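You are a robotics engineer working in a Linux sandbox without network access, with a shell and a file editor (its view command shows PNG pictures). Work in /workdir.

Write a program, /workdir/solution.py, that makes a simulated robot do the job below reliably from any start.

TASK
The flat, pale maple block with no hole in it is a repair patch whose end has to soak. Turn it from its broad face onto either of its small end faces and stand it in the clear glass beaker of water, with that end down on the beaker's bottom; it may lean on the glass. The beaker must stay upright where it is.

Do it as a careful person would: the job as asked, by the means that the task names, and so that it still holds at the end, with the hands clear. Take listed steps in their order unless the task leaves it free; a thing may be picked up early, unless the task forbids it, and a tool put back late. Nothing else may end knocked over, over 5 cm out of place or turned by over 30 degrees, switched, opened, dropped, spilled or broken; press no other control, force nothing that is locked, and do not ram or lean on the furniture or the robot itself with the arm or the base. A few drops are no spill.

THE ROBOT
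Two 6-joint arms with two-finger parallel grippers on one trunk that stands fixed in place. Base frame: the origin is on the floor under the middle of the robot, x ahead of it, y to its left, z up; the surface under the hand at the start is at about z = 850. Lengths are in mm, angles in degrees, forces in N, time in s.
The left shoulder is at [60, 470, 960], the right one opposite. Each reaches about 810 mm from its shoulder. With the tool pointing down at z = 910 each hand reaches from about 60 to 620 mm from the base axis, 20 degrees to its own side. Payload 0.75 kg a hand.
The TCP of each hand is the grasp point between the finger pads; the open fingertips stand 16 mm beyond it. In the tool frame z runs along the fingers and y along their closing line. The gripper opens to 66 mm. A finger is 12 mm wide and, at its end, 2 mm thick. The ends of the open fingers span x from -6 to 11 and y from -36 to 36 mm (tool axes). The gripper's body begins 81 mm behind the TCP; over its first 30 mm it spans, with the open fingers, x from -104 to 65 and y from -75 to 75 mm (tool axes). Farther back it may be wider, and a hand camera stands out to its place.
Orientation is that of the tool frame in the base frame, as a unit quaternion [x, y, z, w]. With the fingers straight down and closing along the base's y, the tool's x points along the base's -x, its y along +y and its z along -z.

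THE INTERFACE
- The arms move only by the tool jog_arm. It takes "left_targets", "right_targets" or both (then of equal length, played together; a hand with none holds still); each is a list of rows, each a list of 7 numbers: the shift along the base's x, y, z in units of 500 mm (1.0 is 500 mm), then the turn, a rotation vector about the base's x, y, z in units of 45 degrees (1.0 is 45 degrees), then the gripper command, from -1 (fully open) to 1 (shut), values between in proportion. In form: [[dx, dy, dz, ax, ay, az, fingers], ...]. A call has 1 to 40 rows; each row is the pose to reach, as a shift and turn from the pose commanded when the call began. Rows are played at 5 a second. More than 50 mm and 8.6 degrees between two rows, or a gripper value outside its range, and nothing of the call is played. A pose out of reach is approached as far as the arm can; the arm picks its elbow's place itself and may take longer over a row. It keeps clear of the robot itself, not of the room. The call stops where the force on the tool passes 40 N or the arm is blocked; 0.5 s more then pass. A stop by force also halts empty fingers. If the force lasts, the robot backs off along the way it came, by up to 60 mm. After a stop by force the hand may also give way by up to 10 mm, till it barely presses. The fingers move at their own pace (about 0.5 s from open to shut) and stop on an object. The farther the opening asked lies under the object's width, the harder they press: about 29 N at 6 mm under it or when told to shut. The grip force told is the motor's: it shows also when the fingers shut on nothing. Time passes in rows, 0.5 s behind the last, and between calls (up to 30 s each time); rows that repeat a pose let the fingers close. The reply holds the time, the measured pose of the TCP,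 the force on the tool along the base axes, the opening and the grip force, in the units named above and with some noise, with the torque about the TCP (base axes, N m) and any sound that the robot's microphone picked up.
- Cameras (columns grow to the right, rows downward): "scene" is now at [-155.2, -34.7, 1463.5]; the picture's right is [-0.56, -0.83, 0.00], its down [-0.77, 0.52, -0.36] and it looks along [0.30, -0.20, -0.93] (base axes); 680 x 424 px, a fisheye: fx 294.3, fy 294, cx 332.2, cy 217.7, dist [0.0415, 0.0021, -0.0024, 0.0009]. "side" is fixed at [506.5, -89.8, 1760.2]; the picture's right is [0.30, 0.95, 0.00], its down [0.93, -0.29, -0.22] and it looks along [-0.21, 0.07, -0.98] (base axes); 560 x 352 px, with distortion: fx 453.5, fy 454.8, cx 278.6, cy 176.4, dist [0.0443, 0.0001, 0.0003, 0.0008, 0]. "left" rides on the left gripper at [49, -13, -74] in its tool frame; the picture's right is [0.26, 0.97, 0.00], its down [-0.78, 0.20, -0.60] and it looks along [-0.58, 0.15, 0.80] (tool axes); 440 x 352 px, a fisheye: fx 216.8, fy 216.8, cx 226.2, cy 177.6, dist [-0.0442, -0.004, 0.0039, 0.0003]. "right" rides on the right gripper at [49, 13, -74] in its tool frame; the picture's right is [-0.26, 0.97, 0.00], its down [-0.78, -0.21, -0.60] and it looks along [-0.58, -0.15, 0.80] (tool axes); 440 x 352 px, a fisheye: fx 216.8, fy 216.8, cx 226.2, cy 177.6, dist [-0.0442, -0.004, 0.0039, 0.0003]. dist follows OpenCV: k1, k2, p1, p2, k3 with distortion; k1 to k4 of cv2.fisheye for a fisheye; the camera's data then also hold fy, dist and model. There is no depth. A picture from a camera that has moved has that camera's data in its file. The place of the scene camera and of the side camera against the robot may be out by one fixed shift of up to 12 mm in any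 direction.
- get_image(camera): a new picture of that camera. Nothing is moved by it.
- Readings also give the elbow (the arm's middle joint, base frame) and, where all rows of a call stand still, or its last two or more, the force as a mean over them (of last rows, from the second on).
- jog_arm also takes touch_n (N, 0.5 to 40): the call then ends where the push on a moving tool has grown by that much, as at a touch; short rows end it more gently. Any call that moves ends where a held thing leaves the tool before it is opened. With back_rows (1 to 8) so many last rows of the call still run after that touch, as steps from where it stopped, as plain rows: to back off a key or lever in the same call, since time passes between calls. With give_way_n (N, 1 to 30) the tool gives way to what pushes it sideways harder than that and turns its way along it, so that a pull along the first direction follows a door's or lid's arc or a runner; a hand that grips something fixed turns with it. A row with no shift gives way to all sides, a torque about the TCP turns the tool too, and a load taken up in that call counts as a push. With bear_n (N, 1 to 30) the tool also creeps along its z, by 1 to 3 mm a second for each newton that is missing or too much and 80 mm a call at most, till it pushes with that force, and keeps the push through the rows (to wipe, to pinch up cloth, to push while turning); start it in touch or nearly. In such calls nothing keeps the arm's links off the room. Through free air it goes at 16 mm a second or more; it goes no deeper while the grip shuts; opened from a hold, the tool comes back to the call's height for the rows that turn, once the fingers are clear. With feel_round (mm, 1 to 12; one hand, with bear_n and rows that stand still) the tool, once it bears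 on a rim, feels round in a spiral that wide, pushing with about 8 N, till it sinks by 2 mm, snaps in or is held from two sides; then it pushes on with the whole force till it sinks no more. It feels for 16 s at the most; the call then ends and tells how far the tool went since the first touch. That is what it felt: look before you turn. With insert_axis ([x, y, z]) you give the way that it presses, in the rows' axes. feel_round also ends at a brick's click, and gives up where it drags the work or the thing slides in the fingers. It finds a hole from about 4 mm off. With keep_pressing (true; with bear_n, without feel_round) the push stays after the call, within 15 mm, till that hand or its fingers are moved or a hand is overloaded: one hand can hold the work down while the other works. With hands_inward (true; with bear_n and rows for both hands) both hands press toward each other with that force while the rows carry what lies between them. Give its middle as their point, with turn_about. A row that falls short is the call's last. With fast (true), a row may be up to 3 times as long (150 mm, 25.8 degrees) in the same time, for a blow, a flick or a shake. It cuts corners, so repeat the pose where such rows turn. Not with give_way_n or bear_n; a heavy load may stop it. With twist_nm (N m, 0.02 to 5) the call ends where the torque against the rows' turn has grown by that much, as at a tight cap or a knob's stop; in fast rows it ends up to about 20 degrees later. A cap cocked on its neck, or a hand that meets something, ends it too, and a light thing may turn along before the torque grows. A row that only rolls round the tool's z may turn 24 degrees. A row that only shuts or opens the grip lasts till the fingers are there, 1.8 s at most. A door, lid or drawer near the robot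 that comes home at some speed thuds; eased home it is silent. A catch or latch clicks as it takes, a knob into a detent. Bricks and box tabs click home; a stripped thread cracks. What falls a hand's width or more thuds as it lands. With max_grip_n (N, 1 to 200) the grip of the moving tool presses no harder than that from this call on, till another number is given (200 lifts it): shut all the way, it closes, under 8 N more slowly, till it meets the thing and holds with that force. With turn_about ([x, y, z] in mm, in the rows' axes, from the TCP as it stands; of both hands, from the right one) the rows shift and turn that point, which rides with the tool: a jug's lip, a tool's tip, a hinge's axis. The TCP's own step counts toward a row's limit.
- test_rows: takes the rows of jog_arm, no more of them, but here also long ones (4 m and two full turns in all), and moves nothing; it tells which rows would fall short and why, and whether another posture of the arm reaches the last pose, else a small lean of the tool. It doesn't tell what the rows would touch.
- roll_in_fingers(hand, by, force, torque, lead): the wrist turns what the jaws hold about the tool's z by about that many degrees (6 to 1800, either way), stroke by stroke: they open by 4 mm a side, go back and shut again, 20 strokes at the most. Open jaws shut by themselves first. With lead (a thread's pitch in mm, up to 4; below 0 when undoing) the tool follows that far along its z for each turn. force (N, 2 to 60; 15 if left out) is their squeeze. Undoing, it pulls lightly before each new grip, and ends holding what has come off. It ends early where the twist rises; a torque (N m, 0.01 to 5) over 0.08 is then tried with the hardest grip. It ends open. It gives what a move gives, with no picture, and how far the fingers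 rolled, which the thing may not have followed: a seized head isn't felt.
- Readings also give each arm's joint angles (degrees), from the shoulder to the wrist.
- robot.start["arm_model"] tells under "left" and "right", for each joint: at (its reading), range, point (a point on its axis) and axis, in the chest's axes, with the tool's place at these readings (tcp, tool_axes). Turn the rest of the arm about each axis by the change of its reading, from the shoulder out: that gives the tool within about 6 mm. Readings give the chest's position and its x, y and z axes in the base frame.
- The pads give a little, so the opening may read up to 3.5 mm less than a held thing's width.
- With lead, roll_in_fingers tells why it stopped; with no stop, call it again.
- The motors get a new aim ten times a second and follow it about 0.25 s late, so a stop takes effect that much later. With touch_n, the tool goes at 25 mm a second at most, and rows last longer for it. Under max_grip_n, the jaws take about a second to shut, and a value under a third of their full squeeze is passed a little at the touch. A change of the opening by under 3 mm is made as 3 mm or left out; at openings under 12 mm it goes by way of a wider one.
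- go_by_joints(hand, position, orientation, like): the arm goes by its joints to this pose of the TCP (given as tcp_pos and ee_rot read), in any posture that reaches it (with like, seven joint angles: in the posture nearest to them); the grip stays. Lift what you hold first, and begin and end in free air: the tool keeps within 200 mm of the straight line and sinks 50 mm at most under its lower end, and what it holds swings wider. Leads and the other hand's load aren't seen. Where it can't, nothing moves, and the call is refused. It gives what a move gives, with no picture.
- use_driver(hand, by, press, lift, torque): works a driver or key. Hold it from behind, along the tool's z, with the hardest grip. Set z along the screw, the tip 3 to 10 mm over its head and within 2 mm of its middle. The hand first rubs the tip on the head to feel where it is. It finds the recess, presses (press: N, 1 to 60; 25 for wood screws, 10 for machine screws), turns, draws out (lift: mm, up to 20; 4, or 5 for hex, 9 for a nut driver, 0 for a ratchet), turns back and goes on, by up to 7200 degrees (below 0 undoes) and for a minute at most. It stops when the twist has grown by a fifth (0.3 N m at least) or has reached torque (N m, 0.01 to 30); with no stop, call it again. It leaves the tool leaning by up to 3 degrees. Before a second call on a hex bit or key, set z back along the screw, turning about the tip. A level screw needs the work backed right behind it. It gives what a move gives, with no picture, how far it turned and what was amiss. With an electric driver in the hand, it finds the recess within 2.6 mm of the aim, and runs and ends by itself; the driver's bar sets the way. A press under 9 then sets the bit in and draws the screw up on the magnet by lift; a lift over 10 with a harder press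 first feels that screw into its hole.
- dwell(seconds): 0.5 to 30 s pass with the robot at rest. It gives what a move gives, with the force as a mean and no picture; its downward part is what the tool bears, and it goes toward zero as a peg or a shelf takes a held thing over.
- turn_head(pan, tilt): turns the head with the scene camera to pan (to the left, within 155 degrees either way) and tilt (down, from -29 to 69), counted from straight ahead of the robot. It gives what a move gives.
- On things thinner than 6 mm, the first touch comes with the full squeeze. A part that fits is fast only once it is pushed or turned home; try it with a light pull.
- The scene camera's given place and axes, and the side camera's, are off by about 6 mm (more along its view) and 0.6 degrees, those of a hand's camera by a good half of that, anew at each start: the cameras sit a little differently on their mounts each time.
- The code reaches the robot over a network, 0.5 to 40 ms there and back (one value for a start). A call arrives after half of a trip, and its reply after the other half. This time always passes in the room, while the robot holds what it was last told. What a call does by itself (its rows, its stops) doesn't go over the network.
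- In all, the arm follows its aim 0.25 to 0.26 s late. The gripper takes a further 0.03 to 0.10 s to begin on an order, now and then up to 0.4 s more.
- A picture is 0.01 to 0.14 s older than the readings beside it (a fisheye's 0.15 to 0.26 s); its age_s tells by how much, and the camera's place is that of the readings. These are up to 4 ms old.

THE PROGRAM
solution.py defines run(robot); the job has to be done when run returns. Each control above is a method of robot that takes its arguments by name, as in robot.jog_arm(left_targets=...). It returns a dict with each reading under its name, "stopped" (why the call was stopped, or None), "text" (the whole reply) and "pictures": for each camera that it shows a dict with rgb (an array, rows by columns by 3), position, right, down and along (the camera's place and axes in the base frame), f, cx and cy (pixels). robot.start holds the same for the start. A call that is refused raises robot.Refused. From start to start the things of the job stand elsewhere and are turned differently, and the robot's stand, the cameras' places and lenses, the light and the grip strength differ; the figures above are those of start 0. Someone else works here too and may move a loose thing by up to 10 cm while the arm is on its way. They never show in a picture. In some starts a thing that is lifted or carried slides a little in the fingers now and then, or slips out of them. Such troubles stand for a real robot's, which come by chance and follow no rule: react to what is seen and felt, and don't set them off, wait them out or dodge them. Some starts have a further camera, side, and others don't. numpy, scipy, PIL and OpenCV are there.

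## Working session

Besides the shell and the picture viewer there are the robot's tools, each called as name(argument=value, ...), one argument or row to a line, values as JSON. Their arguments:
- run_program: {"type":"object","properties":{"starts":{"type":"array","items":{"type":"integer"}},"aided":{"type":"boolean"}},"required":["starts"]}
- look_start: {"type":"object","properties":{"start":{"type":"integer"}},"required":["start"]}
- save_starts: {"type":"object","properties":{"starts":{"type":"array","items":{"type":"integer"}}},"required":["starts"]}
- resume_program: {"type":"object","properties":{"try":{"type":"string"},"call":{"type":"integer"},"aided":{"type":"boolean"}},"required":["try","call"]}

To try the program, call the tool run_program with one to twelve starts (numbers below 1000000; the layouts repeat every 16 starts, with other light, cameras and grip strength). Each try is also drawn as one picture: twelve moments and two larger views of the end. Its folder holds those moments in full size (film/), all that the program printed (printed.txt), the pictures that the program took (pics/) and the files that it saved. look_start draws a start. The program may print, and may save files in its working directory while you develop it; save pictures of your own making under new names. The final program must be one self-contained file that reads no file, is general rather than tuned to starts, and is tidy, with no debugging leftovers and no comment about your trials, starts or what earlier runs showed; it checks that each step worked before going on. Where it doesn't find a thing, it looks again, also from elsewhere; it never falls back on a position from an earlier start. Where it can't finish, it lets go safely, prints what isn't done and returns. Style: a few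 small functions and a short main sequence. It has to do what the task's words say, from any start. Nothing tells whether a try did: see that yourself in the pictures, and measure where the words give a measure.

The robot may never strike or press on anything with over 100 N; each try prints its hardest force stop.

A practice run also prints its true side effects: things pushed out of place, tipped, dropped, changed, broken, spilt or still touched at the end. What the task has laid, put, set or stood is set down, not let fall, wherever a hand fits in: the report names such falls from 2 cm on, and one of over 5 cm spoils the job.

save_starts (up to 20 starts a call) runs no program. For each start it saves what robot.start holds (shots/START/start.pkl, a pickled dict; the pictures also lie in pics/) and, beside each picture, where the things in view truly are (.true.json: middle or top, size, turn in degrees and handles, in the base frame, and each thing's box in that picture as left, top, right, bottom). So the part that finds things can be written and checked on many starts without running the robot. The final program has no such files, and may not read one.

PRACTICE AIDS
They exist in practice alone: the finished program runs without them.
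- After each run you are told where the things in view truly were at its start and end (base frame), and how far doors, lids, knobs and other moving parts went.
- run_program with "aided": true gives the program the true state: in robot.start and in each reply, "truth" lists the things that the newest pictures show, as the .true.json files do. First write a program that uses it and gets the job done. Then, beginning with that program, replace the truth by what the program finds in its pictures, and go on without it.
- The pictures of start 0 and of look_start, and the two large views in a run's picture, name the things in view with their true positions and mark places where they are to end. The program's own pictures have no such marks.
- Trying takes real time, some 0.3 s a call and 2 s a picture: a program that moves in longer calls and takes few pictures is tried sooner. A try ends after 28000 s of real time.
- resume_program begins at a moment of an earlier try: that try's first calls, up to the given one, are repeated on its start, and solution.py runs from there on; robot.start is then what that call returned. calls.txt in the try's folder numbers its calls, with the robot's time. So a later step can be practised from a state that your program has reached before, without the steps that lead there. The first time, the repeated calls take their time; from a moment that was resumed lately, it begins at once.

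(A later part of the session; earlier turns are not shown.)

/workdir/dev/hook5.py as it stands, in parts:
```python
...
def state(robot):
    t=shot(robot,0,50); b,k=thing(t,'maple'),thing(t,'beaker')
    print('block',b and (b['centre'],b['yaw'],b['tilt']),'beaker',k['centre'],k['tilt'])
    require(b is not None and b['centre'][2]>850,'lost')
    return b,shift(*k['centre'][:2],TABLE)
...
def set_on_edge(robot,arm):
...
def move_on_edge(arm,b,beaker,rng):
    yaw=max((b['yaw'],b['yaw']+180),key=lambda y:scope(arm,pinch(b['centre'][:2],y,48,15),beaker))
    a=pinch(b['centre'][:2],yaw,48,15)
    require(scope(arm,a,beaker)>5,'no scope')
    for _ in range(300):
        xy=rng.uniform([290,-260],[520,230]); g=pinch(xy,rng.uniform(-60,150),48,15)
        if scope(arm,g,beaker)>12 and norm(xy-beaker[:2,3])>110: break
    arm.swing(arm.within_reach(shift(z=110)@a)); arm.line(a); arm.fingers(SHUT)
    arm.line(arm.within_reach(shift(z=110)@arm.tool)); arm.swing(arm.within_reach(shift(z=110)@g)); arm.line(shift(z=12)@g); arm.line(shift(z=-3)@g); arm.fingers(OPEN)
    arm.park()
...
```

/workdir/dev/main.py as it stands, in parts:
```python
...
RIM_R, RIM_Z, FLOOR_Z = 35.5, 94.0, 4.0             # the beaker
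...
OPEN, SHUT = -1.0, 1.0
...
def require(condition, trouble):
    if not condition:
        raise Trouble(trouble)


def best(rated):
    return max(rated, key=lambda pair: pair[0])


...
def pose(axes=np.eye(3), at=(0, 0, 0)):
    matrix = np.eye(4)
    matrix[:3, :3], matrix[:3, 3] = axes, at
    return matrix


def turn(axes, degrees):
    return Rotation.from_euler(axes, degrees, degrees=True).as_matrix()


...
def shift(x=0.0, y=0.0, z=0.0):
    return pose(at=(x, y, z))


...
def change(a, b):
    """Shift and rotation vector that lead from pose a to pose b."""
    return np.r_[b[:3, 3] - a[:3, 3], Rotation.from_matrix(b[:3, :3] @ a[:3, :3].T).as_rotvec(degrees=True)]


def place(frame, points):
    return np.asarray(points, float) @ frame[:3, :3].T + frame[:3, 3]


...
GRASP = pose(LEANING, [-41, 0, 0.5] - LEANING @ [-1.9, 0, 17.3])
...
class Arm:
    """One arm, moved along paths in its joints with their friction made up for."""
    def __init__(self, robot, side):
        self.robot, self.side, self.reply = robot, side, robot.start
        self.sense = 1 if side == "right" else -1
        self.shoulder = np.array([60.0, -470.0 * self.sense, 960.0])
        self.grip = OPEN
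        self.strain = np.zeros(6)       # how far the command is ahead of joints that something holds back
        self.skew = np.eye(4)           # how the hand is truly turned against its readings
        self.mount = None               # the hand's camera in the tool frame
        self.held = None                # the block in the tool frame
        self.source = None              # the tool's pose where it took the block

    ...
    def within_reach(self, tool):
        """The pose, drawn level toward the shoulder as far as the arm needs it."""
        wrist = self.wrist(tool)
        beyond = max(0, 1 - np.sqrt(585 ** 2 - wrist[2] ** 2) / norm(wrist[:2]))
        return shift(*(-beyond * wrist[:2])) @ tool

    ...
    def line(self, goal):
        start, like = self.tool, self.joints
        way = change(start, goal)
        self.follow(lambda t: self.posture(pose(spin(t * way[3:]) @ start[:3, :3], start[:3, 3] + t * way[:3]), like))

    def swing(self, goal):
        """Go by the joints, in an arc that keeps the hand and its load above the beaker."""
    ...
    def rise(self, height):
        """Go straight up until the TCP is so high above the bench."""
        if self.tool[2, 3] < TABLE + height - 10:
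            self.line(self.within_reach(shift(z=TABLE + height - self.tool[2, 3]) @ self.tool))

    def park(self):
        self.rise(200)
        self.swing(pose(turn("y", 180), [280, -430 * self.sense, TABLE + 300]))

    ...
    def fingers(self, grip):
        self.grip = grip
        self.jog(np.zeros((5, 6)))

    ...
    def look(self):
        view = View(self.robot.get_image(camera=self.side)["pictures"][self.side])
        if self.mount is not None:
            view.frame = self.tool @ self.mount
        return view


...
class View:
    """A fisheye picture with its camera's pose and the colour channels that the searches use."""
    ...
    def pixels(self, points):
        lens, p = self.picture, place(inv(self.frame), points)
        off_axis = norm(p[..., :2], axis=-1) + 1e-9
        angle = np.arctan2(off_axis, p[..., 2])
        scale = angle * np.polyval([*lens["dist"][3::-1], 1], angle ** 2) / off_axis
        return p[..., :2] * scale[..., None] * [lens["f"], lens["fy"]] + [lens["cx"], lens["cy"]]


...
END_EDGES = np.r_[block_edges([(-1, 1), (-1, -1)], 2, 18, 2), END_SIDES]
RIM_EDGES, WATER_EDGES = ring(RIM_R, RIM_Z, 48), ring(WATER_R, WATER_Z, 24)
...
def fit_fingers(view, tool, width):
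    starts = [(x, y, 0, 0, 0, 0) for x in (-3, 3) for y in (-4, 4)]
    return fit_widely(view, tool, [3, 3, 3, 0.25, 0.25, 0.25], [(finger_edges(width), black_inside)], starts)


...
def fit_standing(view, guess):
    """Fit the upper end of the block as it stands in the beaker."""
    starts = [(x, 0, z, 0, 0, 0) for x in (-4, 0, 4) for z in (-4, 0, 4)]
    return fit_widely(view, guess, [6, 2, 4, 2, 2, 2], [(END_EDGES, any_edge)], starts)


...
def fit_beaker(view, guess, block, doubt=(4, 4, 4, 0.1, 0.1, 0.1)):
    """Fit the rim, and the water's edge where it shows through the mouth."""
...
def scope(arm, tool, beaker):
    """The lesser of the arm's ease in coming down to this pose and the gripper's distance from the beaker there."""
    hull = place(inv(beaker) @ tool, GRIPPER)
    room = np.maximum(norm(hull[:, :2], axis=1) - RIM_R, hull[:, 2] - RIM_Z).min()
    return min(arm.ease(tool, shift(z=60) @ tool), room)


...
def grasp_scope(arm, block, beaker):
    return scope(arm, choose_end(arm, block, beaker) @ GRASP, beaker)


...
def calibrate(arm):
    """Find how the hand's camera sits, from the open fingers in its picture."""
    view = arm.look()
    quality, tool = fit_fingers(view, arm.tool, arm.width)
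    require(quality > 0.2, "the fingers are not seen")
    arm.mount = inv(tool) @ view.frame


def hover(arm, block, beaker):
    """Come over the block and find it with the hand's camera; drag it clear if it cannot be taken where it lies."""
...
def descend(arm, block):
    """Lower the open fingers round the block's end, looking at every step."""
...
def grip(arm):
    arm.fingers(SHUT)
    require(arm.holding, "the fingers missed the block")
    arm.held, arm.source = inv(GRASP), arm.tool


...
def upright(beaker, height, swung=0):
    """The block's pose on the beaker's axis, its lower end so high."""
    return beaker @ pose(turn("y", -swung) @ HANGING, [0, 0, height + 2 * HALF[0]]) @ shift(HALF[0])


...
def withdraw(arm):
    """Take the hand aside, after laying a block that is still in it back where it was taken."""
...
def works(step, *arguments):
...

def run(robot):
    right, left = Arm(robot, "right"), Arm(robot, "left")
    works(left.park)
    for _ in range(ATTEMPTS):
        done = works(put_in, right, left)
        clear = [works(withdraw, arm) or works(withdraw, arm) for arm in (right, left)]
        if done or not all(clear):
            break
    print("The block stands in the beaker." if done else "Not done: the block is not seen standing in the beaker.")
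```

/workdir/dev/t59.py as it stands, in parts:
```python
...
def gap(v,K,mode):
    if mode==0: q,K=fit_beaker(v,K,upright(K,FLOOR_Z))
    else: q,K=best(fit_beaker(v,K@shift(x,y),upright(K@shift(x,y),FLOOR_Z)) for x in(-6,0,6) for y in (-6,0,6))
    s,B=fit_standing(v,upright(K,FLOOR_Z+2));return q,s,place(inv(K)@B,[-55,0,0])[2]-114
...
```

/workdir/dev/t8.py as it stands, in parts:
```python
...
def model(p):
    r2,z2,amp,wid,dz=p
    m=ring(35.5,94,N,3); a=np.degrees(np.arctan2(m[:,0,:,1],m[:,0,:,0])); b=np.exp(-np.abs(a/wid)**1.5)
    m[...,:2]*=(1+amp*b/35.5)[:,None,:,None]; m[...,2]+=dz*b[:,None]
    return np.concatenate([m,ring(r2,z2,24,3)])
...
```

View /workdir/v/leftfing.png

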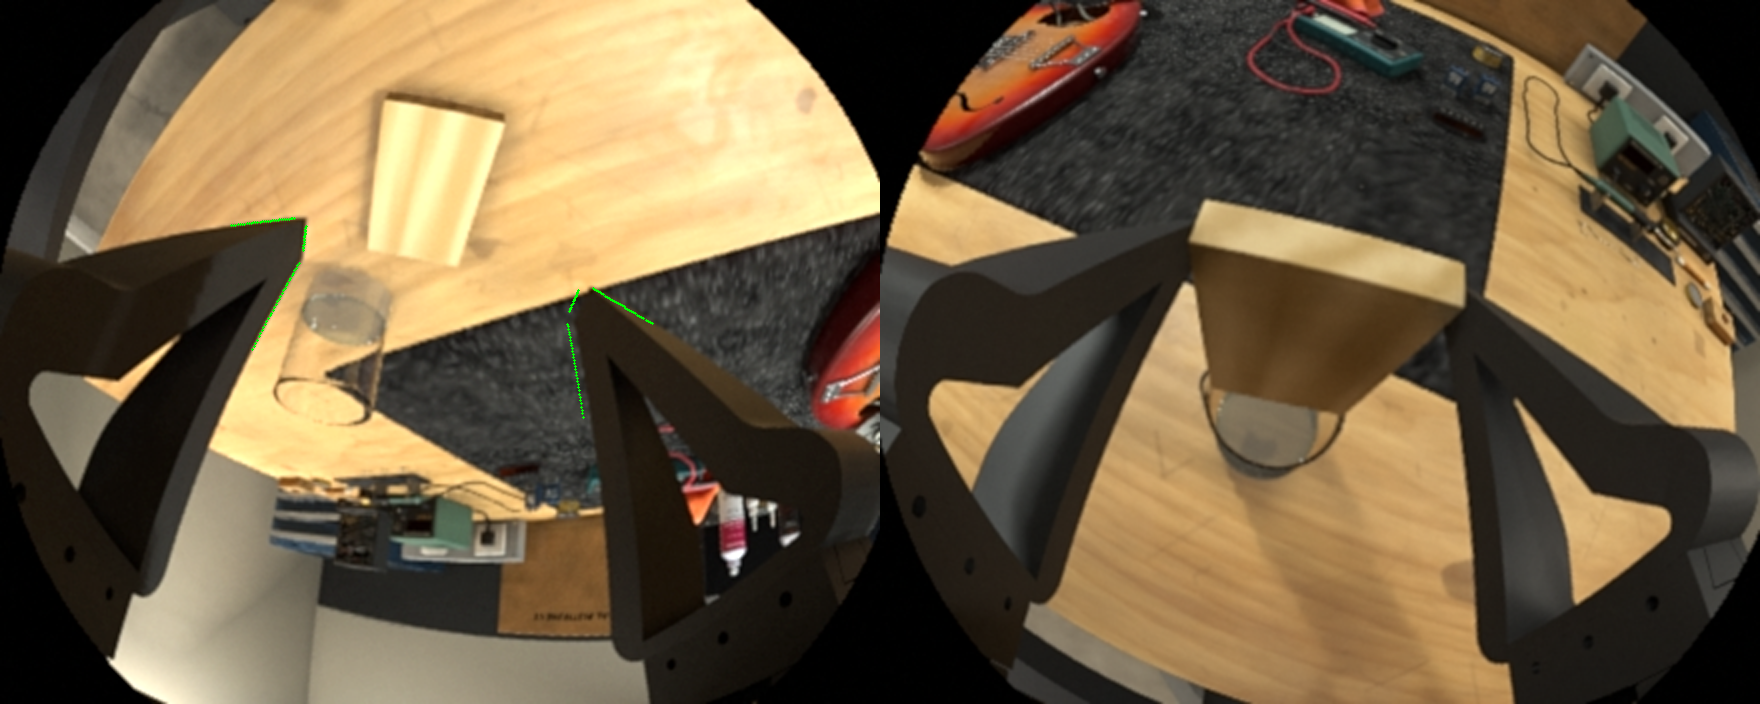

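```bash
cd /workdir/dev && cat > t80.py <<'E'
import glob,pickle,json,re
from main import *
np.set_printoptions(precision=1,suppress=True,linewidth=170)
def load(f):
    p=json.load(open(f[:-4]+'.json'));p['rgb']=cv2.imread(f)[...,::-1].copy();return p
NOM=None;out=[]
for d in sorted(glob.glob('../runs/03[0-7]*/log.pkl')):
    L=pickle.load(open(d,'rb'));looks=[l for l in L if l[0]=='look']
    if not looks: continue
    l=looks[0];v=View(l[1]);nom=inv(l[3])@v.frame
    if abs(l[4]-66)>2 or norm(nom[:3,3]-[49,13,-74])>15: continue
    q1,t=fit_fingers(v,l[3],l[4]);m1=inv(t)@v.frame
    v=View(load(d[:-7]+'pics/000_right.png'));q0,t=fit_fingers(v,v.frame@inv(nom),65.9);m0=inv(t)@v.frame
    dlt=place(m0@inv(m1),[0,0,17])-[0,0,17];out.append((q0,q1,*dlt))
out=np.array(out);np.set_printoptions(precision=2)
print(len(out));print(np.percentile(out,[0,5,50,95,100],axis=0));print(out[np.abs(out[:,2:]).max(1)>0.8])
E
python3 t80.py
```

```text
Traceback (most recent call last):
  File "/workdir/dev/t80.py", line 13, in <module>
    v=View(load(d[:-7]+'pics/000_right.png'));q0,t=fit_fingers(v,v.frame@inv(nom),65.9);m0=inv(t)@v.frame
           ~~~~^^^^^^^^^^^^^^^^^^^^^^^^^^^^^
  File "/workdir/dev/t80.py", line 5, in load
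    p=json.load(open(f[:-4]+'.json'));p['rgb']=cv2.imread(f)[...,::-1].copy();return p
                ~~~~^^^^^^^^^^^^^^^^
FileNotFoundError: [Errno 2] No such file or directory: '../runs/033_start166/pics/000_right.json'
```

```bash
cd /workdir/dev && sed -i "s/    if not looks: continue/    if not looks or not glob.glob(d[:-7]+'pics\/000_right.json'): continue/" t80.py && python3 t80.py
```

```text
58
[[ 0.42  0.37 -0.16 -0.1  -1.06]
 [ 0.48  0.41 -0.14 -0.08 -0.13]
 [ 0.6   0.54 -0.05 -0.03  0.13]
 [ 0.73  0.7   0.04  0.03  0.38]
 [ 0.82  0.82  0.32  0.52  0.53]]
[[ 0.8   0.56  0.32  0.52 -1.06]]
```

```bash
cd /workdir/dev && python3 - <<'E'
s=open('main.py').read()
def rep(a,b):
    global s
    assert s.count(a)==1,a
    s=s.replace(a,b)
rep('''        self.mount = None               # the hand's camera in the tool frame
''','''        self.mount = None               # the hand's camera in the tool frame
        self.mount_quality = 0.2        # a fit of the fingers has to beat this to be believed
''')
rep('''    """Find how the hand's camera sits, from the open fingers in its picture."""
    view = arm.look()
    quality, tool = fit_fingers(view, arm.tool, arm.width)
    require(quality > 0.2, "the fingers are not seen")
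    arm.mount = inv(tool) @ view.frame
''','''    """Find how the hand's camera sits, from the picture that shows the open fingers best."""
    view = arm.look()
    quality, tool = fit_fingers(view, arm.tool, arm.width)
    if quality > arm.mount_quality:
        arm.mount, arm.mount_quality = inv(tool) @ view.frame, quality
    require(arm.mount is not None, "the fingers are not seen")
''')
rep('''    works(left.park)
''','''    works(calibrate, left)
    works(left.park)
''')
open('main.py','w').write(s)
h=open('hook5.py').read()
h=h[:h.index('def run(robot)')]
open('hook6.py','w').write(h+'''
class Later:
    def __init__(self,robot,reply): self.robot,self.start=robot,reply
    def __getattr__(self,k): return getattr(self.robot,k)
_main=run
def run(robot):
    rng=np.random.default_rng(int(abs(robot.start['right_tcp_pos'][0]*1000+robot.start['right_tcp_pos'][1]*10)))
    arms=[Arm(robot,'right'),Arm(robot,'left')]; arm=arms[0]
    try:
        for a in arms: a.park()
        b,beaker=set_on_edge(robot,arm)
        move_on_edge(arm,b,beaker,rng)
        state(robot)
    except Trouble as e: print(e); withdraw(arm)
    NOTES.append('======== main'); print('==== main')
    _main(Later(robot,robot.dwell(seconds=0.5)))
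''')
open('hook7.py','w').write(h+'''
class Later:
    def __init__(self,robot,reply): self.robot,self.start=robot,reply
    def __getattr__(self,k): return getattr(self.robot,k)
_main=run
def choose_arm(right,left,block,beaker):
    if grasp_scope(left,block,beaker)>10: right.park(); print('left'); return left
    print('right'); return right
def run(robot):
    rng=np.random.default_rng(int(abs(robot.start['right_tcp_pos'][0]*1000+robot.start['right_tcp_pos'][1]*10)))
    arms=[Arm(robot,'right'),Arm(robot,'left')]; arm=arms[0]
    for _ in range(5):
        try:
            if _==0:
                arms[1].swing(pose(turn('y',180),[330,250,1150])); arm.park()
            b,beaker=state(robot); flat=pose(turn('z',b['yaw']),[*b['centre'][:2],856])
            if grasp_scope(arms[1],flat,beaker)>13: break
            arms[1].park()
            descend(arm,hover(arm,flat,beaker)); grip(arm); arm.rise(120)
            opts=[]
            for i in range(600):
                g=pose(turn('z',rng.uniform(0,130)),[rng.uniform(340,480),rng.uniform(-120,220),856])
                if norm((g-beaker)[:2,3])>115: opts.append((min(scope(arm,g@GRASP,beaker),grasp_scope(arms[1],g,beaker)),g))
            m,g=best(opts); print('lay',m.round(),g[:2,3].round()); g=g@GRASP
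            arm.swing(arm.within_reach(shift(z=130)@g)); arm.line(shift(z=20)@g); arm.line(g); arm.fingers(OPEN); arm.park()
        except Trouble as e: print(e); withdraw(arm)
    arms[1].swing(pose(turn('y',180),[290,50,1130]))
    NOTES.append('======== main'); print('==== main')
    _main(Later(robot,robot.dwell(seconds=0.5)))
''')
E
sed -i 's/rng.uniform(\[290,-260\],\[520,230\])/rng.uniform([345,-330],[520,230])/' hook6.py
cat main.py devlog.py hook6.py > ../solution.py; python3 -m py_compile ../solution.py && echo ok
```

```text
ok
```

run_program(
  starts=[322,323,324,325,326,327,328,329,330,331,332,333],
  aided=true,
)

```text
start 322: the program ran to its end; ended at 352 s after 162 calls; force stops 0; side effects: none; picture: runs/046_start322/film.png
truly, at the start (base frame, mm): maple repair patch middle [323.0, -94.0, 856.0], turned 178.0 degrees; lab beaker middle [425.0, 91.0, 897.0], turned 70.0 degrees
truly, at the end (base frame, mm): maple repair patch middle [424.0, 97.0, 909.0], turned 82.0 degrees; lab beaker middle [424.0, 93.0, 897.0], turned 74.0 degrees
block ([323.0, -94.0, 856.0], 178.0, 0) beaker [425.0, 91.0, 897.0] 0
   the block has moved
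block ([377.0, -75.0, 856.0], 177.0, 0) beaker [425.0, 91.0, 897.0] 0
   stopped in row 7 (right hand): the held thing left the tool; the commanded pose is now the measured one
block ([374.0, -74.0, 856.0], 177.0, 0) beaker [425.0, 91.0, 897.0] 0
block ([428.0, -208.0, 905.0], -93.0, 90) beaker [425.0, 91.0, 897.0] 0
ease 28.75530969735871
block ([423.0, -209.0, 880.0], -3.0, 90) beaker [425.0, 91.0, 897.0] 0
block ([354.0, -72.0, 880.0], 26.0, 90) beaker [425.0, 91.0, 897.0] 0
==== main
Trouble: stopped in row 9 (right hand): the held thing left the tool; the commanded pose is now the measured one.
The block stands in the beaker.

start 323: the program ran to its end; ended at 339 s after 172 calls; force stops 0; side effects: none; picture: runs/046_start323/film.png
truly, at the start (base frame, mm): maple repair patch middle [414.0, -118.0, 856.0], turned -42.0 degrees; lab beaker middle [446.0, 165.0, 897.0], turned -77.0 degrees
truly, at the end (base frame, mm): maple repair patch middle [446.0, 160.0, 909.0], turned -105.0 degrees; lab beaker middle [447.0, 164.0, 897.0], turned -82.0 degrees
block ([414.0, -118.0, 856.0], -42.0, 0) beaker [446.0, 165.0, 897.0] 0
block ([427.0, -213.0, 905.0], -97.0, 90) beaker [446.0, 165.0, 897.0] 0
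ease 29.26433698247868
block ([429.0, -208.0, 880.0], 173.0, 90) beaker [446.0, 165.0, 897.0] 0
block ([457.0, -161.0, 880.0], -172.0, 90) beaker [446.0, 165.0, 897.0] 0
==== main
The block stands in the beaker.

start 324: the program ran to its end; ended at 314 s after 130 calls; force stops 0; side effects: none; picture: runs/046_start324/film.png
truly, at the start (base frame, mm): maple repair patch middle [433.0, -62.0, 856.0], turned -157.0 degrees; lab beaker middle [308.0, 73.0, 897.0], turned 177.0 degrees
truly, at the end (base frame, mm): maple repair patch middle [305.0, 69.0, 909.0], turned 165.0 degrees; lab beaker middle [306.0, 69.0, 897.0], turned -178.0 degrees
block ([433.0, -62.0, 856.0], -157.0, 0) beaker [308.0, 73.0, 897.0] 0
   the block has moved
block ([493.0, -108.0, 856.0], -159.0, 0) beaker [308.0, 73.0, 897.0] 0
block ([429.0, -216.0, 905.0], -97.0, 90) beaker [308.0, 73.0, 897.0] 0
ease 29.112480721231336
block ([436.0, -212.0, 880.0], -7.0, 90) beaker [308.0, 73.0, 897.0] 0
block ([389.0, -299.0, 880.0], 137.0, 90) beaker [308.0, 73.0, 897.0] 0
==== main
The block stands in the beaker.

start 325: the program ran to its end; ended at 285 s after 121 calls; force stops 0; side effects: none; picture: runs/046_start325/film.png
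truly, at the start (base frame, mm): maple repair patch middle [384.0, -139.0, 856.0], turned 120.0 degrees; lab beaker middle [450.0, 106.0, 897.0], turned -141.0 degrees
truly, at the end (base frame, mm): maple repair patch middle [451.0, 109.0, 909.0], turned 37.0 degrees; lab beaker middle [450.0, 109.0, 897.0], turned -142.0 degrees
block ([384.0, -139.0, 856.0], 120.0, 0) beaker [450.0, 106.0, 897.0] 0
   the block has moved
block ([455.0, -157.0, 856.0], 122.0, 0) beaker [450.0, 106.0, 897.0] 0
block ([428.0, -210.0, 905.0], 17.0, 90) beaker [450.0, 106.0, 897.0] 0
ease 28.89142992038778
block ([430.0, -208.0, 880.0], -7.0, 90) beaker [450.0, 106.0, 897.0] 0
block ([491.0, -210.0, 880.0], -34.0, 90) beaker [450.0, 106.0, 897.0] 0
==== main
The block stands in the beaker.

start 326: the program ran to its end; ended at 512 s after 248 calls; force stops 0; side effects: none; picture: runs/046_start326/film.png
truly, at the start (base frame, mm): maple repair patch middle [530.0, -62.0, 856.0], turned 30.0 degrees; lab beaker middle [349.0, -8.0, 897.0], turned 21.0 degrees
truly, at the end (base frame, mm): maple repair patch middle [482.0, -208.0, 880.0], turned -90.0 degrees; lab beaker middle [349.0, -8.0, 897.0], turned 21.0 degrees
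block ([530.0, -62.0, 856.0], 30.0, 0) beaker [349.0, -8.0, 897.0] 0
block ([446.0, -211.0, 905.0], -3.0, 90) beaker [349.0, -8.0, 897.0] 0
ease 25.371818317245477
block ([449.0, -208.0, 880.0], -179.0, 90) beaker [349.0, -8.0, 897.0] 0
block ([482.0, -208.0, 880.0], -90.0, 90) beaker [349.0, -8.0, 897.0] 0
==== main
Trouble: the block is not in sight.
Trouble: the block is not in sight.
Trouble: the block is not in sight.
Trouble: the block is not where it was seen.
Trouble: the block is not where it was seen.
Trouble: the block is not where it was seen.
Trouble: the block is not in sight.
Trouble: the block is not where it was seen.
Trouble: the block is not where it was seen.
Trouble: the block is not in sight.
Not done: the block is not seen standing in the beaker.

start 327: the program ran to its end; ended at 399 s after 208 calls; force stops 0; side effects: none; picture: runs/046_start327/film.png
truly, at the start (base frame, mm): maple repair patch middle [511.0, -171.0, 856.0], turned -135.0 degrees; lab beaker middle [328.0, 22.0, 897.0], turned 136.0 degrees
truly, at the end (base frame, mm): maple repair patch middle [327.0, 22.0, 909.0], turned -69.0 degrees; lab beaker middle [328.0, 20.0, 897.0], turned 136.0 degrees
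block ([511.0, -171.0, 856.0], -135.0, 0) beaker [328.0, 22.0, 897.0] 0
   stopped in row 12 (right hand): the held thing left the tool; the commanded pose is now the measured one
block ([375.0, -174.0, 856.0], 160.0, 180) beaker [328.0, 22.0, 897.0] 0
   stopped in row 9 (right hand): the held thing left the tool; the commanded pose is now the measured one
block ([363.0, -167.0, 856.0], 159.0, 180) beaker [328.0, 22.0, 897.0] 0
block ([436.0, -216.0, 905.0], -139.0, 90) beaker [328.0, 22.0, 897.0] 0
ease 27.864356530991927
block ([446.0, -210.0, 880.0], -8.0, 90) beaker [328.0, 22.0, 897.0] 0
stopped in row 9 (right hand): the held thing left the tool; the commanded pose is now the measured one
==== main
Trouble: stopped in row 7 (right hand): the held thing left the tool; the commanded pose is now the measured one.
Trouble: stopped in row 9 (right hand): the held thing left the tool; the commanded pose is now the measured one.
Trouble: stopped in row 8 (right hand): the held thing left the tool; the commanded pose is now the measured one.
The block stands in the beaker.

start 328: the program ran to its end; ended at 268 s after 109 calls; force stops 0; side effects: none; picture: runs/046_start328/film.png
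truly, at the start (base frame, mm): maple repair patch middle [386.0, -119.0, 856.0], turned 28.0 degrees; lab beaker middle [423.0, 125.0, 897.0], turned -125.0 degrees
truly, at the end (base frame, mm): maple repair patch middle [422.0, 122.0, 909.0], turned -150.0 degrees; lab beaker middle [425.0, 124.0, 897.0], turned -130.0 degrees
block ([386.0, -119.0, 856.0], 28.0, 0) beaker [423.0, 125.0, 897.0] 0
block ([432.0, -219.0, 905.0], 101.0, 90) beaker [423.0, 125.0, 897.0] 0
ease 28.781740571138428
block ([441.0, -211.0, 880.0], 172.0, 90) beaker [423.0, 125.0, 897.0] 0
block ([377.0, -40.0, 880.0], -108.0, 90) beaker [423.0, 125.0, 897.0] 0
==== main
The block stands in the beaker.

start 329: the program ran to its end; ended at 298 s after 128 calls; force stops 0; side effects: none; picture: runs/046_start329/film.png
truly, at the start (base frame, mm): maple repair patch middle [438.0, -141.0, 856.0], turned -103.0 degrees; lab beaker middle [431.0, 44.0, 897.0], turned 137.0 degrees
truly, at the end (base frame, mm): maple repair patch middle [429.0, 43.0, 909.0], turned 17.0 degrees; lab beaker middle [430.0, 42.0, 897.0], turned 138.0 degrees
block ([438.0, -141.0, 856.0], -103.0, 0) beaker [431.0, 44.0, 897.0] 0
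   the block has moved
block ([369.0, -203.0, 856.0], -106.0, 0) beaker [431.0, 44.0, 897.0] 0
block ([432.0, -214.0, 905.0], 75.0, 90) beaker [431.0, 44.0, 897.0] 0
ease 29.623280383605383
block ([454.0, -247.0, 880.0], 75.0, 90) beaker [431.0, 44.0, 897.0] 0
block ([401.0, -135.0, 880.0], 83.0, 90) beaker [431.0, 44.0, 897.0] 0
==== main
The block stands in the beaker.

start 330: the program ran to its end; ended at 345 s after 149 calls; force stops 0; side effects: none; picture: runs/046_start330/film.png
truly, at the start (base frame, mm): maple repair patch middle [380.0, -109.0, 856.0], turned -100.0 degrees; lab beaker middle [420.0, 15.0, 897.0], turned -143.0 degrees
truly, at the end (base frame, mm): maple repair patch middle [418.0, 12.0, 909.0], turned -51.0 degrees; lab beaker middle [419.0, 13.0, 897.0], turned -142.0 degrees
block ([380.0, -109.0, 856.0], -100.0, 0) beaker [420.0, 15.0, 897.0] 0
   stopped in row 7 (right hand): the held thing left the tool; the commanded pose is now the measured one
block ([379.0, -111.0, 856.0], -100.0, 0) beaker [420.0, 15.0, 897.0] 0
   stopped in row 8 (right hand): the held thing left the tool; the commanded pose is now the measured one
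block ([378.0, -120.0, 856.0], -101.0, 0) beaker [420.0, 15.0, 897.0] 0
block ([425.0, -210.0, 905.0], -15.0, 90) beaker [420.0, 15.0, 897.0] 0
ease 30.31184595998932
block ([441.0, -253.0, 880.0], 76.0, 90) beaker [420.0, 15.0, 897.0] 0
block ([377.0, -114.0, 880.0], -51.0, 90) beaker [420.0, 15.0, 897.0] 0
==== main
The block stands in the beaker.

start 331: the program ran to its end; ended at 745 s after 351 calls; force stops 0; side effects: beaker was pushed out of place; picture: runs/046_start331/film.png
truly, at the start (base frame, mm): maple repair patch middle [291.0, -203.0, 856.0], turned -55.0 degrees; lab beaker middle [391.0, 49.0, 897.0], turned 92.0 degrees
truly, at the end (base frame, mm): maple repair patch middle [394.0, -5.0, 909.0], turned 89.0 degrees; lab beaker middle [394.0, -7.0, 897.0], turned 88.0 degrees
block ([291.0, -203.0, 856.0], -55.0, 0) beaker [391.0, 49.0, 897.0] 0
block ([427.0, -212.0, 905.0], 84.0, 90) beaker [391.0, 49.0, 897.0] 0
ease 29.198954392883408
block ([428.0, -208.0, 880.0], 175.0, 90) beaker [391.0, 49.0, 897.0] 0
block ([358.0, -230.0, 880.0], 158.0, 90) beaker [391.0, 49.0, 897.0] 0
==== main
Trouble: the block is not seen on the beaker's bottom.
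Trouble: the block is out of reach.
Trouble: the block is out of reach.
Trouble: the block is out of reach.
Trouble: the block is out of reach.
Trouble: the block is out of reach.
Trouble: the block is out of reach.
Trouble: the block is not where it was seen.
Trouble: the block is out of reach.
Trouble: the block is out of reach.
Not done: the block is not seen standing in the beaker.

start 332: the program ran to its end; ended at 311 s after 147 calls; force stops 0; side effects: none; picture: runs/046_start332/film.png
truly, at the start (base frame, mm): maple repair patch middle [353.0, -69.0, 856.0], turned 174.0 degrees; lab beaker middle [493.0, 127.0, 897.0], turned 28.0 degrees
truly, at the end (base frame, mm): maple repair patch middle [495.0, 130.0, 909.0], turned 30.0 degrees; lab beaker middle [493.0, 129.0, 897.0], turned 32.0 degrees
block ([353.0, -69.0, 856.0], 174.0, 0) beaker [493.0, 127.0, 897.0] 0
block ([430.0, -216.0, 905.0], -97.0, 90) beaker [493.0, 127.0, 897.0] 0
ease 28.938283155360878
block ([434.0, -210.0, 880.0], -5.0, 90) beaker [493.0, 127.0, 897.0] 0
block ([501.0, -114.0, 880.0], -40.0, 90) beaker [493.0, 127.0, 897.0] 0
==== main
The block stands in the beaker.

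start 333: the program ran to its end; ended at 209 s after 95 calls; force stops 0; side effects: none; picture: runs/046_start333/film.png
truly, at the start (base frame, mm): maple repair patch middle [354.0, -193.0, 856.0], turned 21.0 degrees; lab beaker middle [365.0, 7.0, 897.0], turned 166.0 degrees
truly, at the end (base frame, mm): maple repair patch middle [364.0, 8.0, 909.0], turned 106.0 degrees; lab beaker middle [366.0, 7.0, 897.0], turned 167.0 degrees
block ([354.0, -193.0, 856.0], 21.0, 0) beaker [365.0, 7.0, 897.0] 0
block ([436.0, -214.0, 905.0], 178.0, 90) beaker [365.0, 7.0, 897.0] 0
ease 27.725806690143372
block ([438.0, -211.0, 880.0], 172.0, 90) beaker [365.0, 7.0, 897.0] 0
stopped in row 7 (right hand): the held thing left the tool; the commanded pose is now the measured one
==== main
The block stands in the beaker.
```

```bash
cd /workdir; sed -n '/======== main/,$p' runs/046_start331/notes.txt | cut -c1-170 | head -130; echo; sed -n '/======== main/,$p' runs/046_start326/notes.txt | cut -c1-170 | head -30
```

```text
======== main
  [look 7 t=143.0 w=65.9]
fingers 0.56 [  8.1 864.9   5.6   1.5  -0.4  -0. ]
search_beaker 0.82 [398.  58.]
search_flat 0.30 [ 896.7 -103.4]
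search_on_side 0.59 [ 365.7 -220.1] 160.00
search_flat 0.32 [ 894.8 -104.1]
search_on_side 0.61 [ 363.1 -221.3] 160.00
search_flat 0.31 [896.5 -97.1]
search_on_side 0.52 [ 363.3 -214.9] 160.00
  [look 8 t=164.7 w=65.9]
search_flat 0.40 [ 877.  -402.5]
search_on_side 0.37 [ 777.5 -410.3] 80.00
arm right
toppled [ 378.  -186.2]
  [look 9 t=194.2 w=65.9]
fingers 0.46 [-5.3  0.2  4.3  0.   0.  -0.1]
  [look 10 t=194.2 w=65.9]
search_flat 1.06 [ 367.6 -199.1]
hover 0 0.91 [ 367.2 -200.3  856.5    0.2   -1.9  157.8]
  [look 11 t=197.1 w=65.9]
pick 60 0.88 [0.4 2.3 2.8 0.4 0.3 0. ]
  [look 12 t=199.4 w=65.9]
pick 30 0.86 [ 0.9  3.  -1.8 -0.3 -0.2 -0.1]
  [look 13 t=201.5 w=65.9]
pick 14 0.91 [-0.2 -1.  -0.2 -0.3 -0.1  0.2]
  [look 14 t=203.6 w=65.9]
pick 0 0.83 [ 0.5  0.8 -0.6  0.1 -0.2  0.2]
  [look 15 t=220.3 w=59.0]
held 0.89 [-2.6 -0.   2.1  0.3  0.2 -0.1]
search_beaker 0.90 [400.  46.]
peek 0 0.64 [396.3  44.  849.9   0.4   0.3  12.4]
  [look 16 t=223.7 w=59.0]
held 0.87 [-0.9 -0.3 -0.2  0.2  1.  -0.6]
insert 0.67 [  4.8   1.6 122. ] [1.2 0.7] [-0.  0.] [396.4  42.7 940.3] [3.0, 14.1, 1.6]
  [look 17 t=226.3 w=59.0]
held 0.88 [-1.  -0.2 -0.2 -0.3  1.  -1.2]
insert 0.67 [ -1.6   0.4 101.4] [-0.2  0.5] [-0.  0.] [397.   42.6 940.7] [-1.9, -6.3, -4.4]
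step
  [look 18 t=229.0 w=59.0]
held 0.93 [-0.6 -0.5 -0.4  0.1  0.9 -0.6]
insert 0.69 [-2.7 -1.5 84.2] [-1.2 -1.7] [-0.   0.1] [397.6  42.8 939.7] [-1.6, -7.7, -3.8]
  [look 19 t=231.7 w=59.0]
lower 0.65 [-0.8 -1.1 55.6] [0.1 0.2] [-0.   0.1] [397.8  43.5 940.4] [2.2, 2.9, -1.8]
  [look 20 t=234.0 w=59.0]
lower 0.73 [-2.2 -1.8 25.9] [-0.  -0.1] [-0.   0.1] [398.5  44.2 940.1] [-3.4, -9.7, -3.3]
  [look 21 t=236.2 w=59.0]
lower 0.60 [ 0.1 -1.6  6.2] [ 0.1 -0.1] [0.  0.1] [398.9  44.2 941. ] [-4.3, -14.5, -2.2]
  [look 22 t=243.2 w=59.0]
standing 0.91
gap 3.23
  [look 23 t=250.9 w=59.0]
standing 0.94
gap 2.17
  [look 24 t=256.5 w=65.9]
standing 0.74
gap 14.24
trouble the block is not seen on the beaker's bottom 256.50 [ 384.4   41.8 1001.3]
search_beaker 0.36 [414. 222.]
search_beaker 0.35 [376.  48.]
search_beaker 0.38 [376.  60.]
  [look 25 t=296.1 w=65.9]
search_beaker 0.34 [354.  42.]
search_flat 0.29 [ 853.1 -404.6]
search_on_side 0.58 [414.  54.] 0.00
search_flat 0.29 [458.8  40.7]
search_on_side 0.47 [411.6  52.7] 5.00
search_flat 0.32 [460.9  53. ]
search_on_side 0.48 [412.  58.] 0.00
  [look 26 t=319.1 w=65.9]
search_flat 0.40 [226. 400.]
search_on_side 0.45 [419.9  49.4] 95.00
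arm right
trouble the block is out of reach 319.10 [ 320.3 -100.1 1142.6]
search_beaker 0.36 [378.  50.]
search_beaker 0.36 [374.  50.]
search_beaker 0.39 [374.  62.]
  [look 27 t=347.5 w=65.9]
search_beaker 0.36 [354.  36.]
search_flat 0.34 [ 820. -416.]
search_on_side 0.46 [414.  56.] 0.00
search_flat 0.28 [458.6  42.7]
search_on_side 0.54 [409.4  54.5] 5.00
search_flat 0.30 [462.2  52.8]
search_on_side 0.53 [410.  58.] 0.00
  [look 28 t=370.2 w=65.9]
search_flat 0.38 [228. 400.]
search_on_side 0.46 [417.4  55.2] 95.00
arm right
trouble the block is out of reach 370.20 [ 319.   -98.2 1141.5]
search_beaker 0.36 [376.  50.]
search_beaker 0.33 [372.  52.]
search_beaker 0.35 [374.  64.]
  [look 29 t=398.4 w=65.9]
search_beaker 0.35 [352.  38.]
search_flat 0.34 [ 225.1 -341.3]
search_on_side 0.51 [412.  56.] 0.00
search_flat 0.36 [ 229.7 -289.6]
search_on_side 0.45 [410.  56.] 0.00
search_flat 0.32 [456.8  86.7]
search_on_side 0.50 [412.  60.] 0.00
  [look 30 t=421.0 w=65.9]
search_flat 0.41 [226. 400.]
search_on_side 0.46 [417.2  57.2] 95.00
arm right
trouble the block is out of reach 421.00 [ 321.8  -97.6 1141.9]
search_beaker 0.35 [376.  50.]
search_beaker 0.37 [374.  48.]
search_beaker 0.35 [378.  60.]
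  [look 31 t=449.4 w=65.9]
search_beaker 0.34 [350.  62.]
search_flat 0.30 [303.1 391.7]
search_on_side 0.59 [412.  56.] 0.00
search_flat 0.28 [ 896.8 -109.7]
search_on_side 0.46 [411.4  54.7] 5.00
search_flat 0.29 [316. 400.]
search_on_side 0.53 [414.  58.] 0.00
  [look 32 t=472.2 w=65.9]
search_flat 0.43 [226. 400.]
search_on_side 0.47 [417.9  49.2] 95.00
arm right
trouble the block is out of reach 472.20 [ 320.8  -98.3 1140.2]
search_beaker 0.36 [378.  50.]
search_beaker 0.37 [374.  52.]
search_beaker 0.38 [378.  60.]
  [look 33 t=500.6 w=65.9]
search_beaker 0.35 [352.  38.]
search_flat 0.31 [ 231.2 -295.7]
search_on_side 0.60 [414.  56.] 0.00
search_flat 0.31 [ 815.  -415.1]

======== main
  [look 7 t=148.8 w=65.9]
fingers 0.61 [ -5.2 859.9 -18.2  -0.4   0.6   0.9]
search_beaker 0.82 [352.  -2.]
search_flat 0.56 [223.2  48.3]
search_on_side 0.56 [ 488. -200.] 90.00
search_flat 0.59 [219.7 100.8]
search_on_side 0.52 [ 492.9 -211.2] 95.00
search_flat 0.62 [214.4 131.4]
search_on_side 0.51 [ 482. -200.] 90.00
  [look 8 t=171.1 w=65.9]
search_flat 0.46 [ 483.4 -235.5]
search_on_side 0.68 [ 462.2 -225.6] 85.00
trouble the block is not in sight 171.10 [ 319.6  -97.6 1142.8]
search_beaker 0.81 [352.  -2.]
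search_flat 0.56 [222.  48.]
search_on_side 0.55 [ 488. -200.] 90.00
search_flat 0.59 [219.6  98.8]
search_on_side 0.51 [ 493.3 -215.2] 95.00
search_flat 0.59 [214.2 129.4]
search_on_side 0.50 [ 482.8 -210.1] 95.00
  [look 9 t=203.7 w=65.9]
search_flat 0.51 [ 483.2 -237.5]
search_on_side 0.65 [ 462.2 -225.6] 85.00
trouble the block is not in sight 203.70 [ 321.2  -96.9 1141.5]
search_beaker 0.83 [354.  -2.]
search_flat 0.56 [224.  50.]
search_on_side 0.50 [ 488. -202.] 90.00
search_flat 0.60 [219.6  98.8]
search_on_side 0.49 [ 492.6 -207.3] 95.00
```

View /workdir/runs/046_start331/film.png

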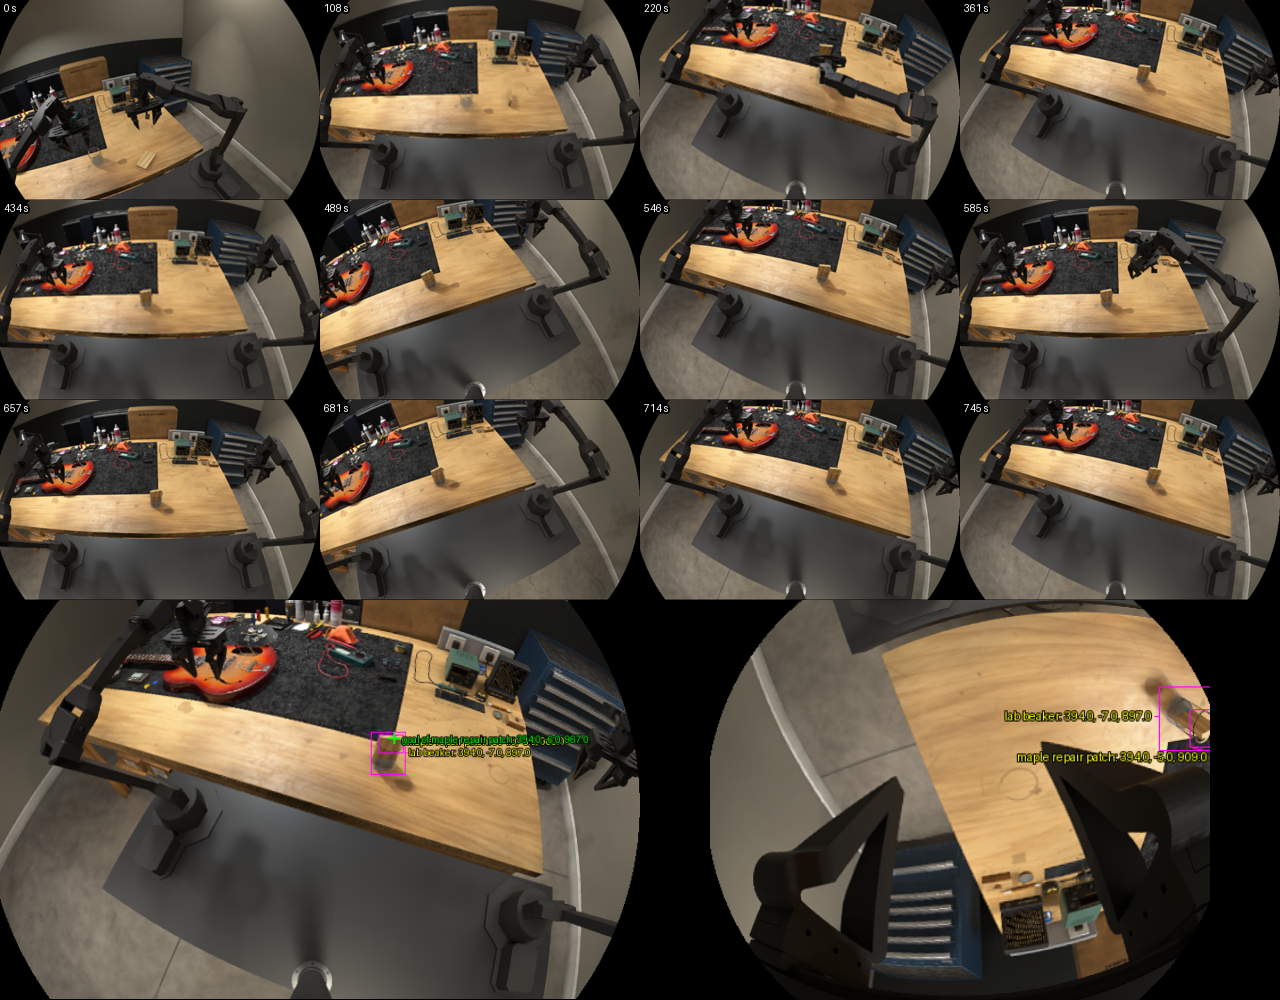

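```bash
cd /workdir; sed -n '/======== main/,$p' runs/046_start331/notes.txt | cut -c1-150 | grep -B14 -A8 "toppled" | tail -24; cd dev; cat > t81.py <<'E'
import pickle
from main import *
np.set_printoptions(precision=1,suppress=True,linewidth=170)
L=pickle.load(open('../runs/046_start331/log.pkl','rb'));looks=[l for l in L if l[0]=='look']
K=[l[1] for l in L if l[0]=='note' and l[1][0]=='peek'][-1][3]
low=[l[1] for l in L if l[0]=='note' and l[1][0]=='lower'][-1]
beaker=pose(K[:3,:3],low[5]-K[:3,:3]@[0,0,94])
def draw(v,F,model,im,sc,col):
    for p in v.pixels(place(F,model[:,0].reshape(-1,3))): cv2.circle(im,tuple(int((x+0.5)*sc) for x in p),1,col,-1)
T=[]
for i in (23,24):
    v=View(looks[i][1]);v.frame=looks[i][2]
    guesses=[beaker@shift(x,y) for x in (-6,0,6) for y in (-6,0,6)]
    F=[fit_beaker(v,g,upright(g,FLOOR_Z)) for g in guesses];print([(round(q,2),change(beaker,b)[:3]) for q,b in F])
    q,b=best(F);qs,B=fit_standing(v,upright(b,FLOOR_Z+2));print(qs,place(inv(b)@B,[-55,0,0]))
    im=cv2.resize(np.uint8(v.rgb)[...,::-1],None,fx=3,fy=3,interpolation=cv2.INTER_CUBIC);draw(v,b,RIM_EDGES,im,3,(0,255,0));draw(v,B,END_EDGES,im,3,(0,0,255));T.append(im[100:800,300:1000])
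cv2.imwrite('../v/gap.png',np.hstack(T))
E
python3 t81.py
```

```text
--
search_beaker 0.39 [410. 220.]
search_beaker 0.38 [376.  56.]
  [look 36 t=583.3 w=65.9]
search_beaker 0.35 [354.  34.]
search_flat 0.32 [ 318.7 -144.8]
search_on_side 0.43 [414.  54.] 0.00
search_flat 0.31 [ 229.5 -269.5]
search_on_side 0.49 [411.4  54.7] 5.00
search_flat 0.31 [ 223.5 -339. ]
search_on_side 0.41 [414.  60.] 0.00
  [look 37 t=605.8 w=65.9]
search_flat 0.38 [230. 400.]
search_on_side 0.46 [419.6  53.4] 95.00
arm left
toppled [414.  18.]
  [look 38 t=639.9 w=65.8]
fingers 0.48 [-0.1  0.   0.2 -0.   0.   0. ]
  [look 39 t=639.9 w=65.8]
search_flat 0.42 [508.  12.]
hover 0 0.47 [509.9  15.9 856.9   2.9  -4.6  -3.9]
trouble the block is not where it was seen 639.90 [ 338.8   18.2 1001.9]
search_beaker 0.34 [386.   2.]
search_beaker 0.36 [376.   2.]
[(0.59, array([ 0.2, -0.4, -0.6])), (0.58, array([ 0.2, -0.4, -0.6])), (0.58, array([ 0.2, -0.4, -0.6])), (0.25, array([ 7.7, -3.2, -6.2])), (0.6, array([ 0.2, -0.3, -0.5])), (0.58, array([ 0.2, -0.3, -0.5])), (0.26, array([ 7.7, -3.1, -6.6])), (0.29, array([ 1.9,  2. , -2.4])), (0.58, array([ 0.3, -0.3, -0.5]))]
0.9432526259679338 [ -1.6  -0.  115.9]
[(0.36, array([  0.1,  -0.3, -10.8])), (0.37, array([  0. ,  -0.4, -10.8])), (0.26, array([-3.3,  3.6, -4.2])), (0.37, array([  0.1,  -0.2, -10.9])), (0.38, array([  0.1,  -0.4, -10.9])), (0.44, array([  2.2,   2.9, -13.8])), (0.19, array([ 6.8, -5.4, -4.2])), (0.46, array([  2.2,   2.9, -13.7])), (0.44, array([  2.2,   2.9, -13.8]))]
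0.7455742887618901 [ -3.   -3.1 127.9]
```

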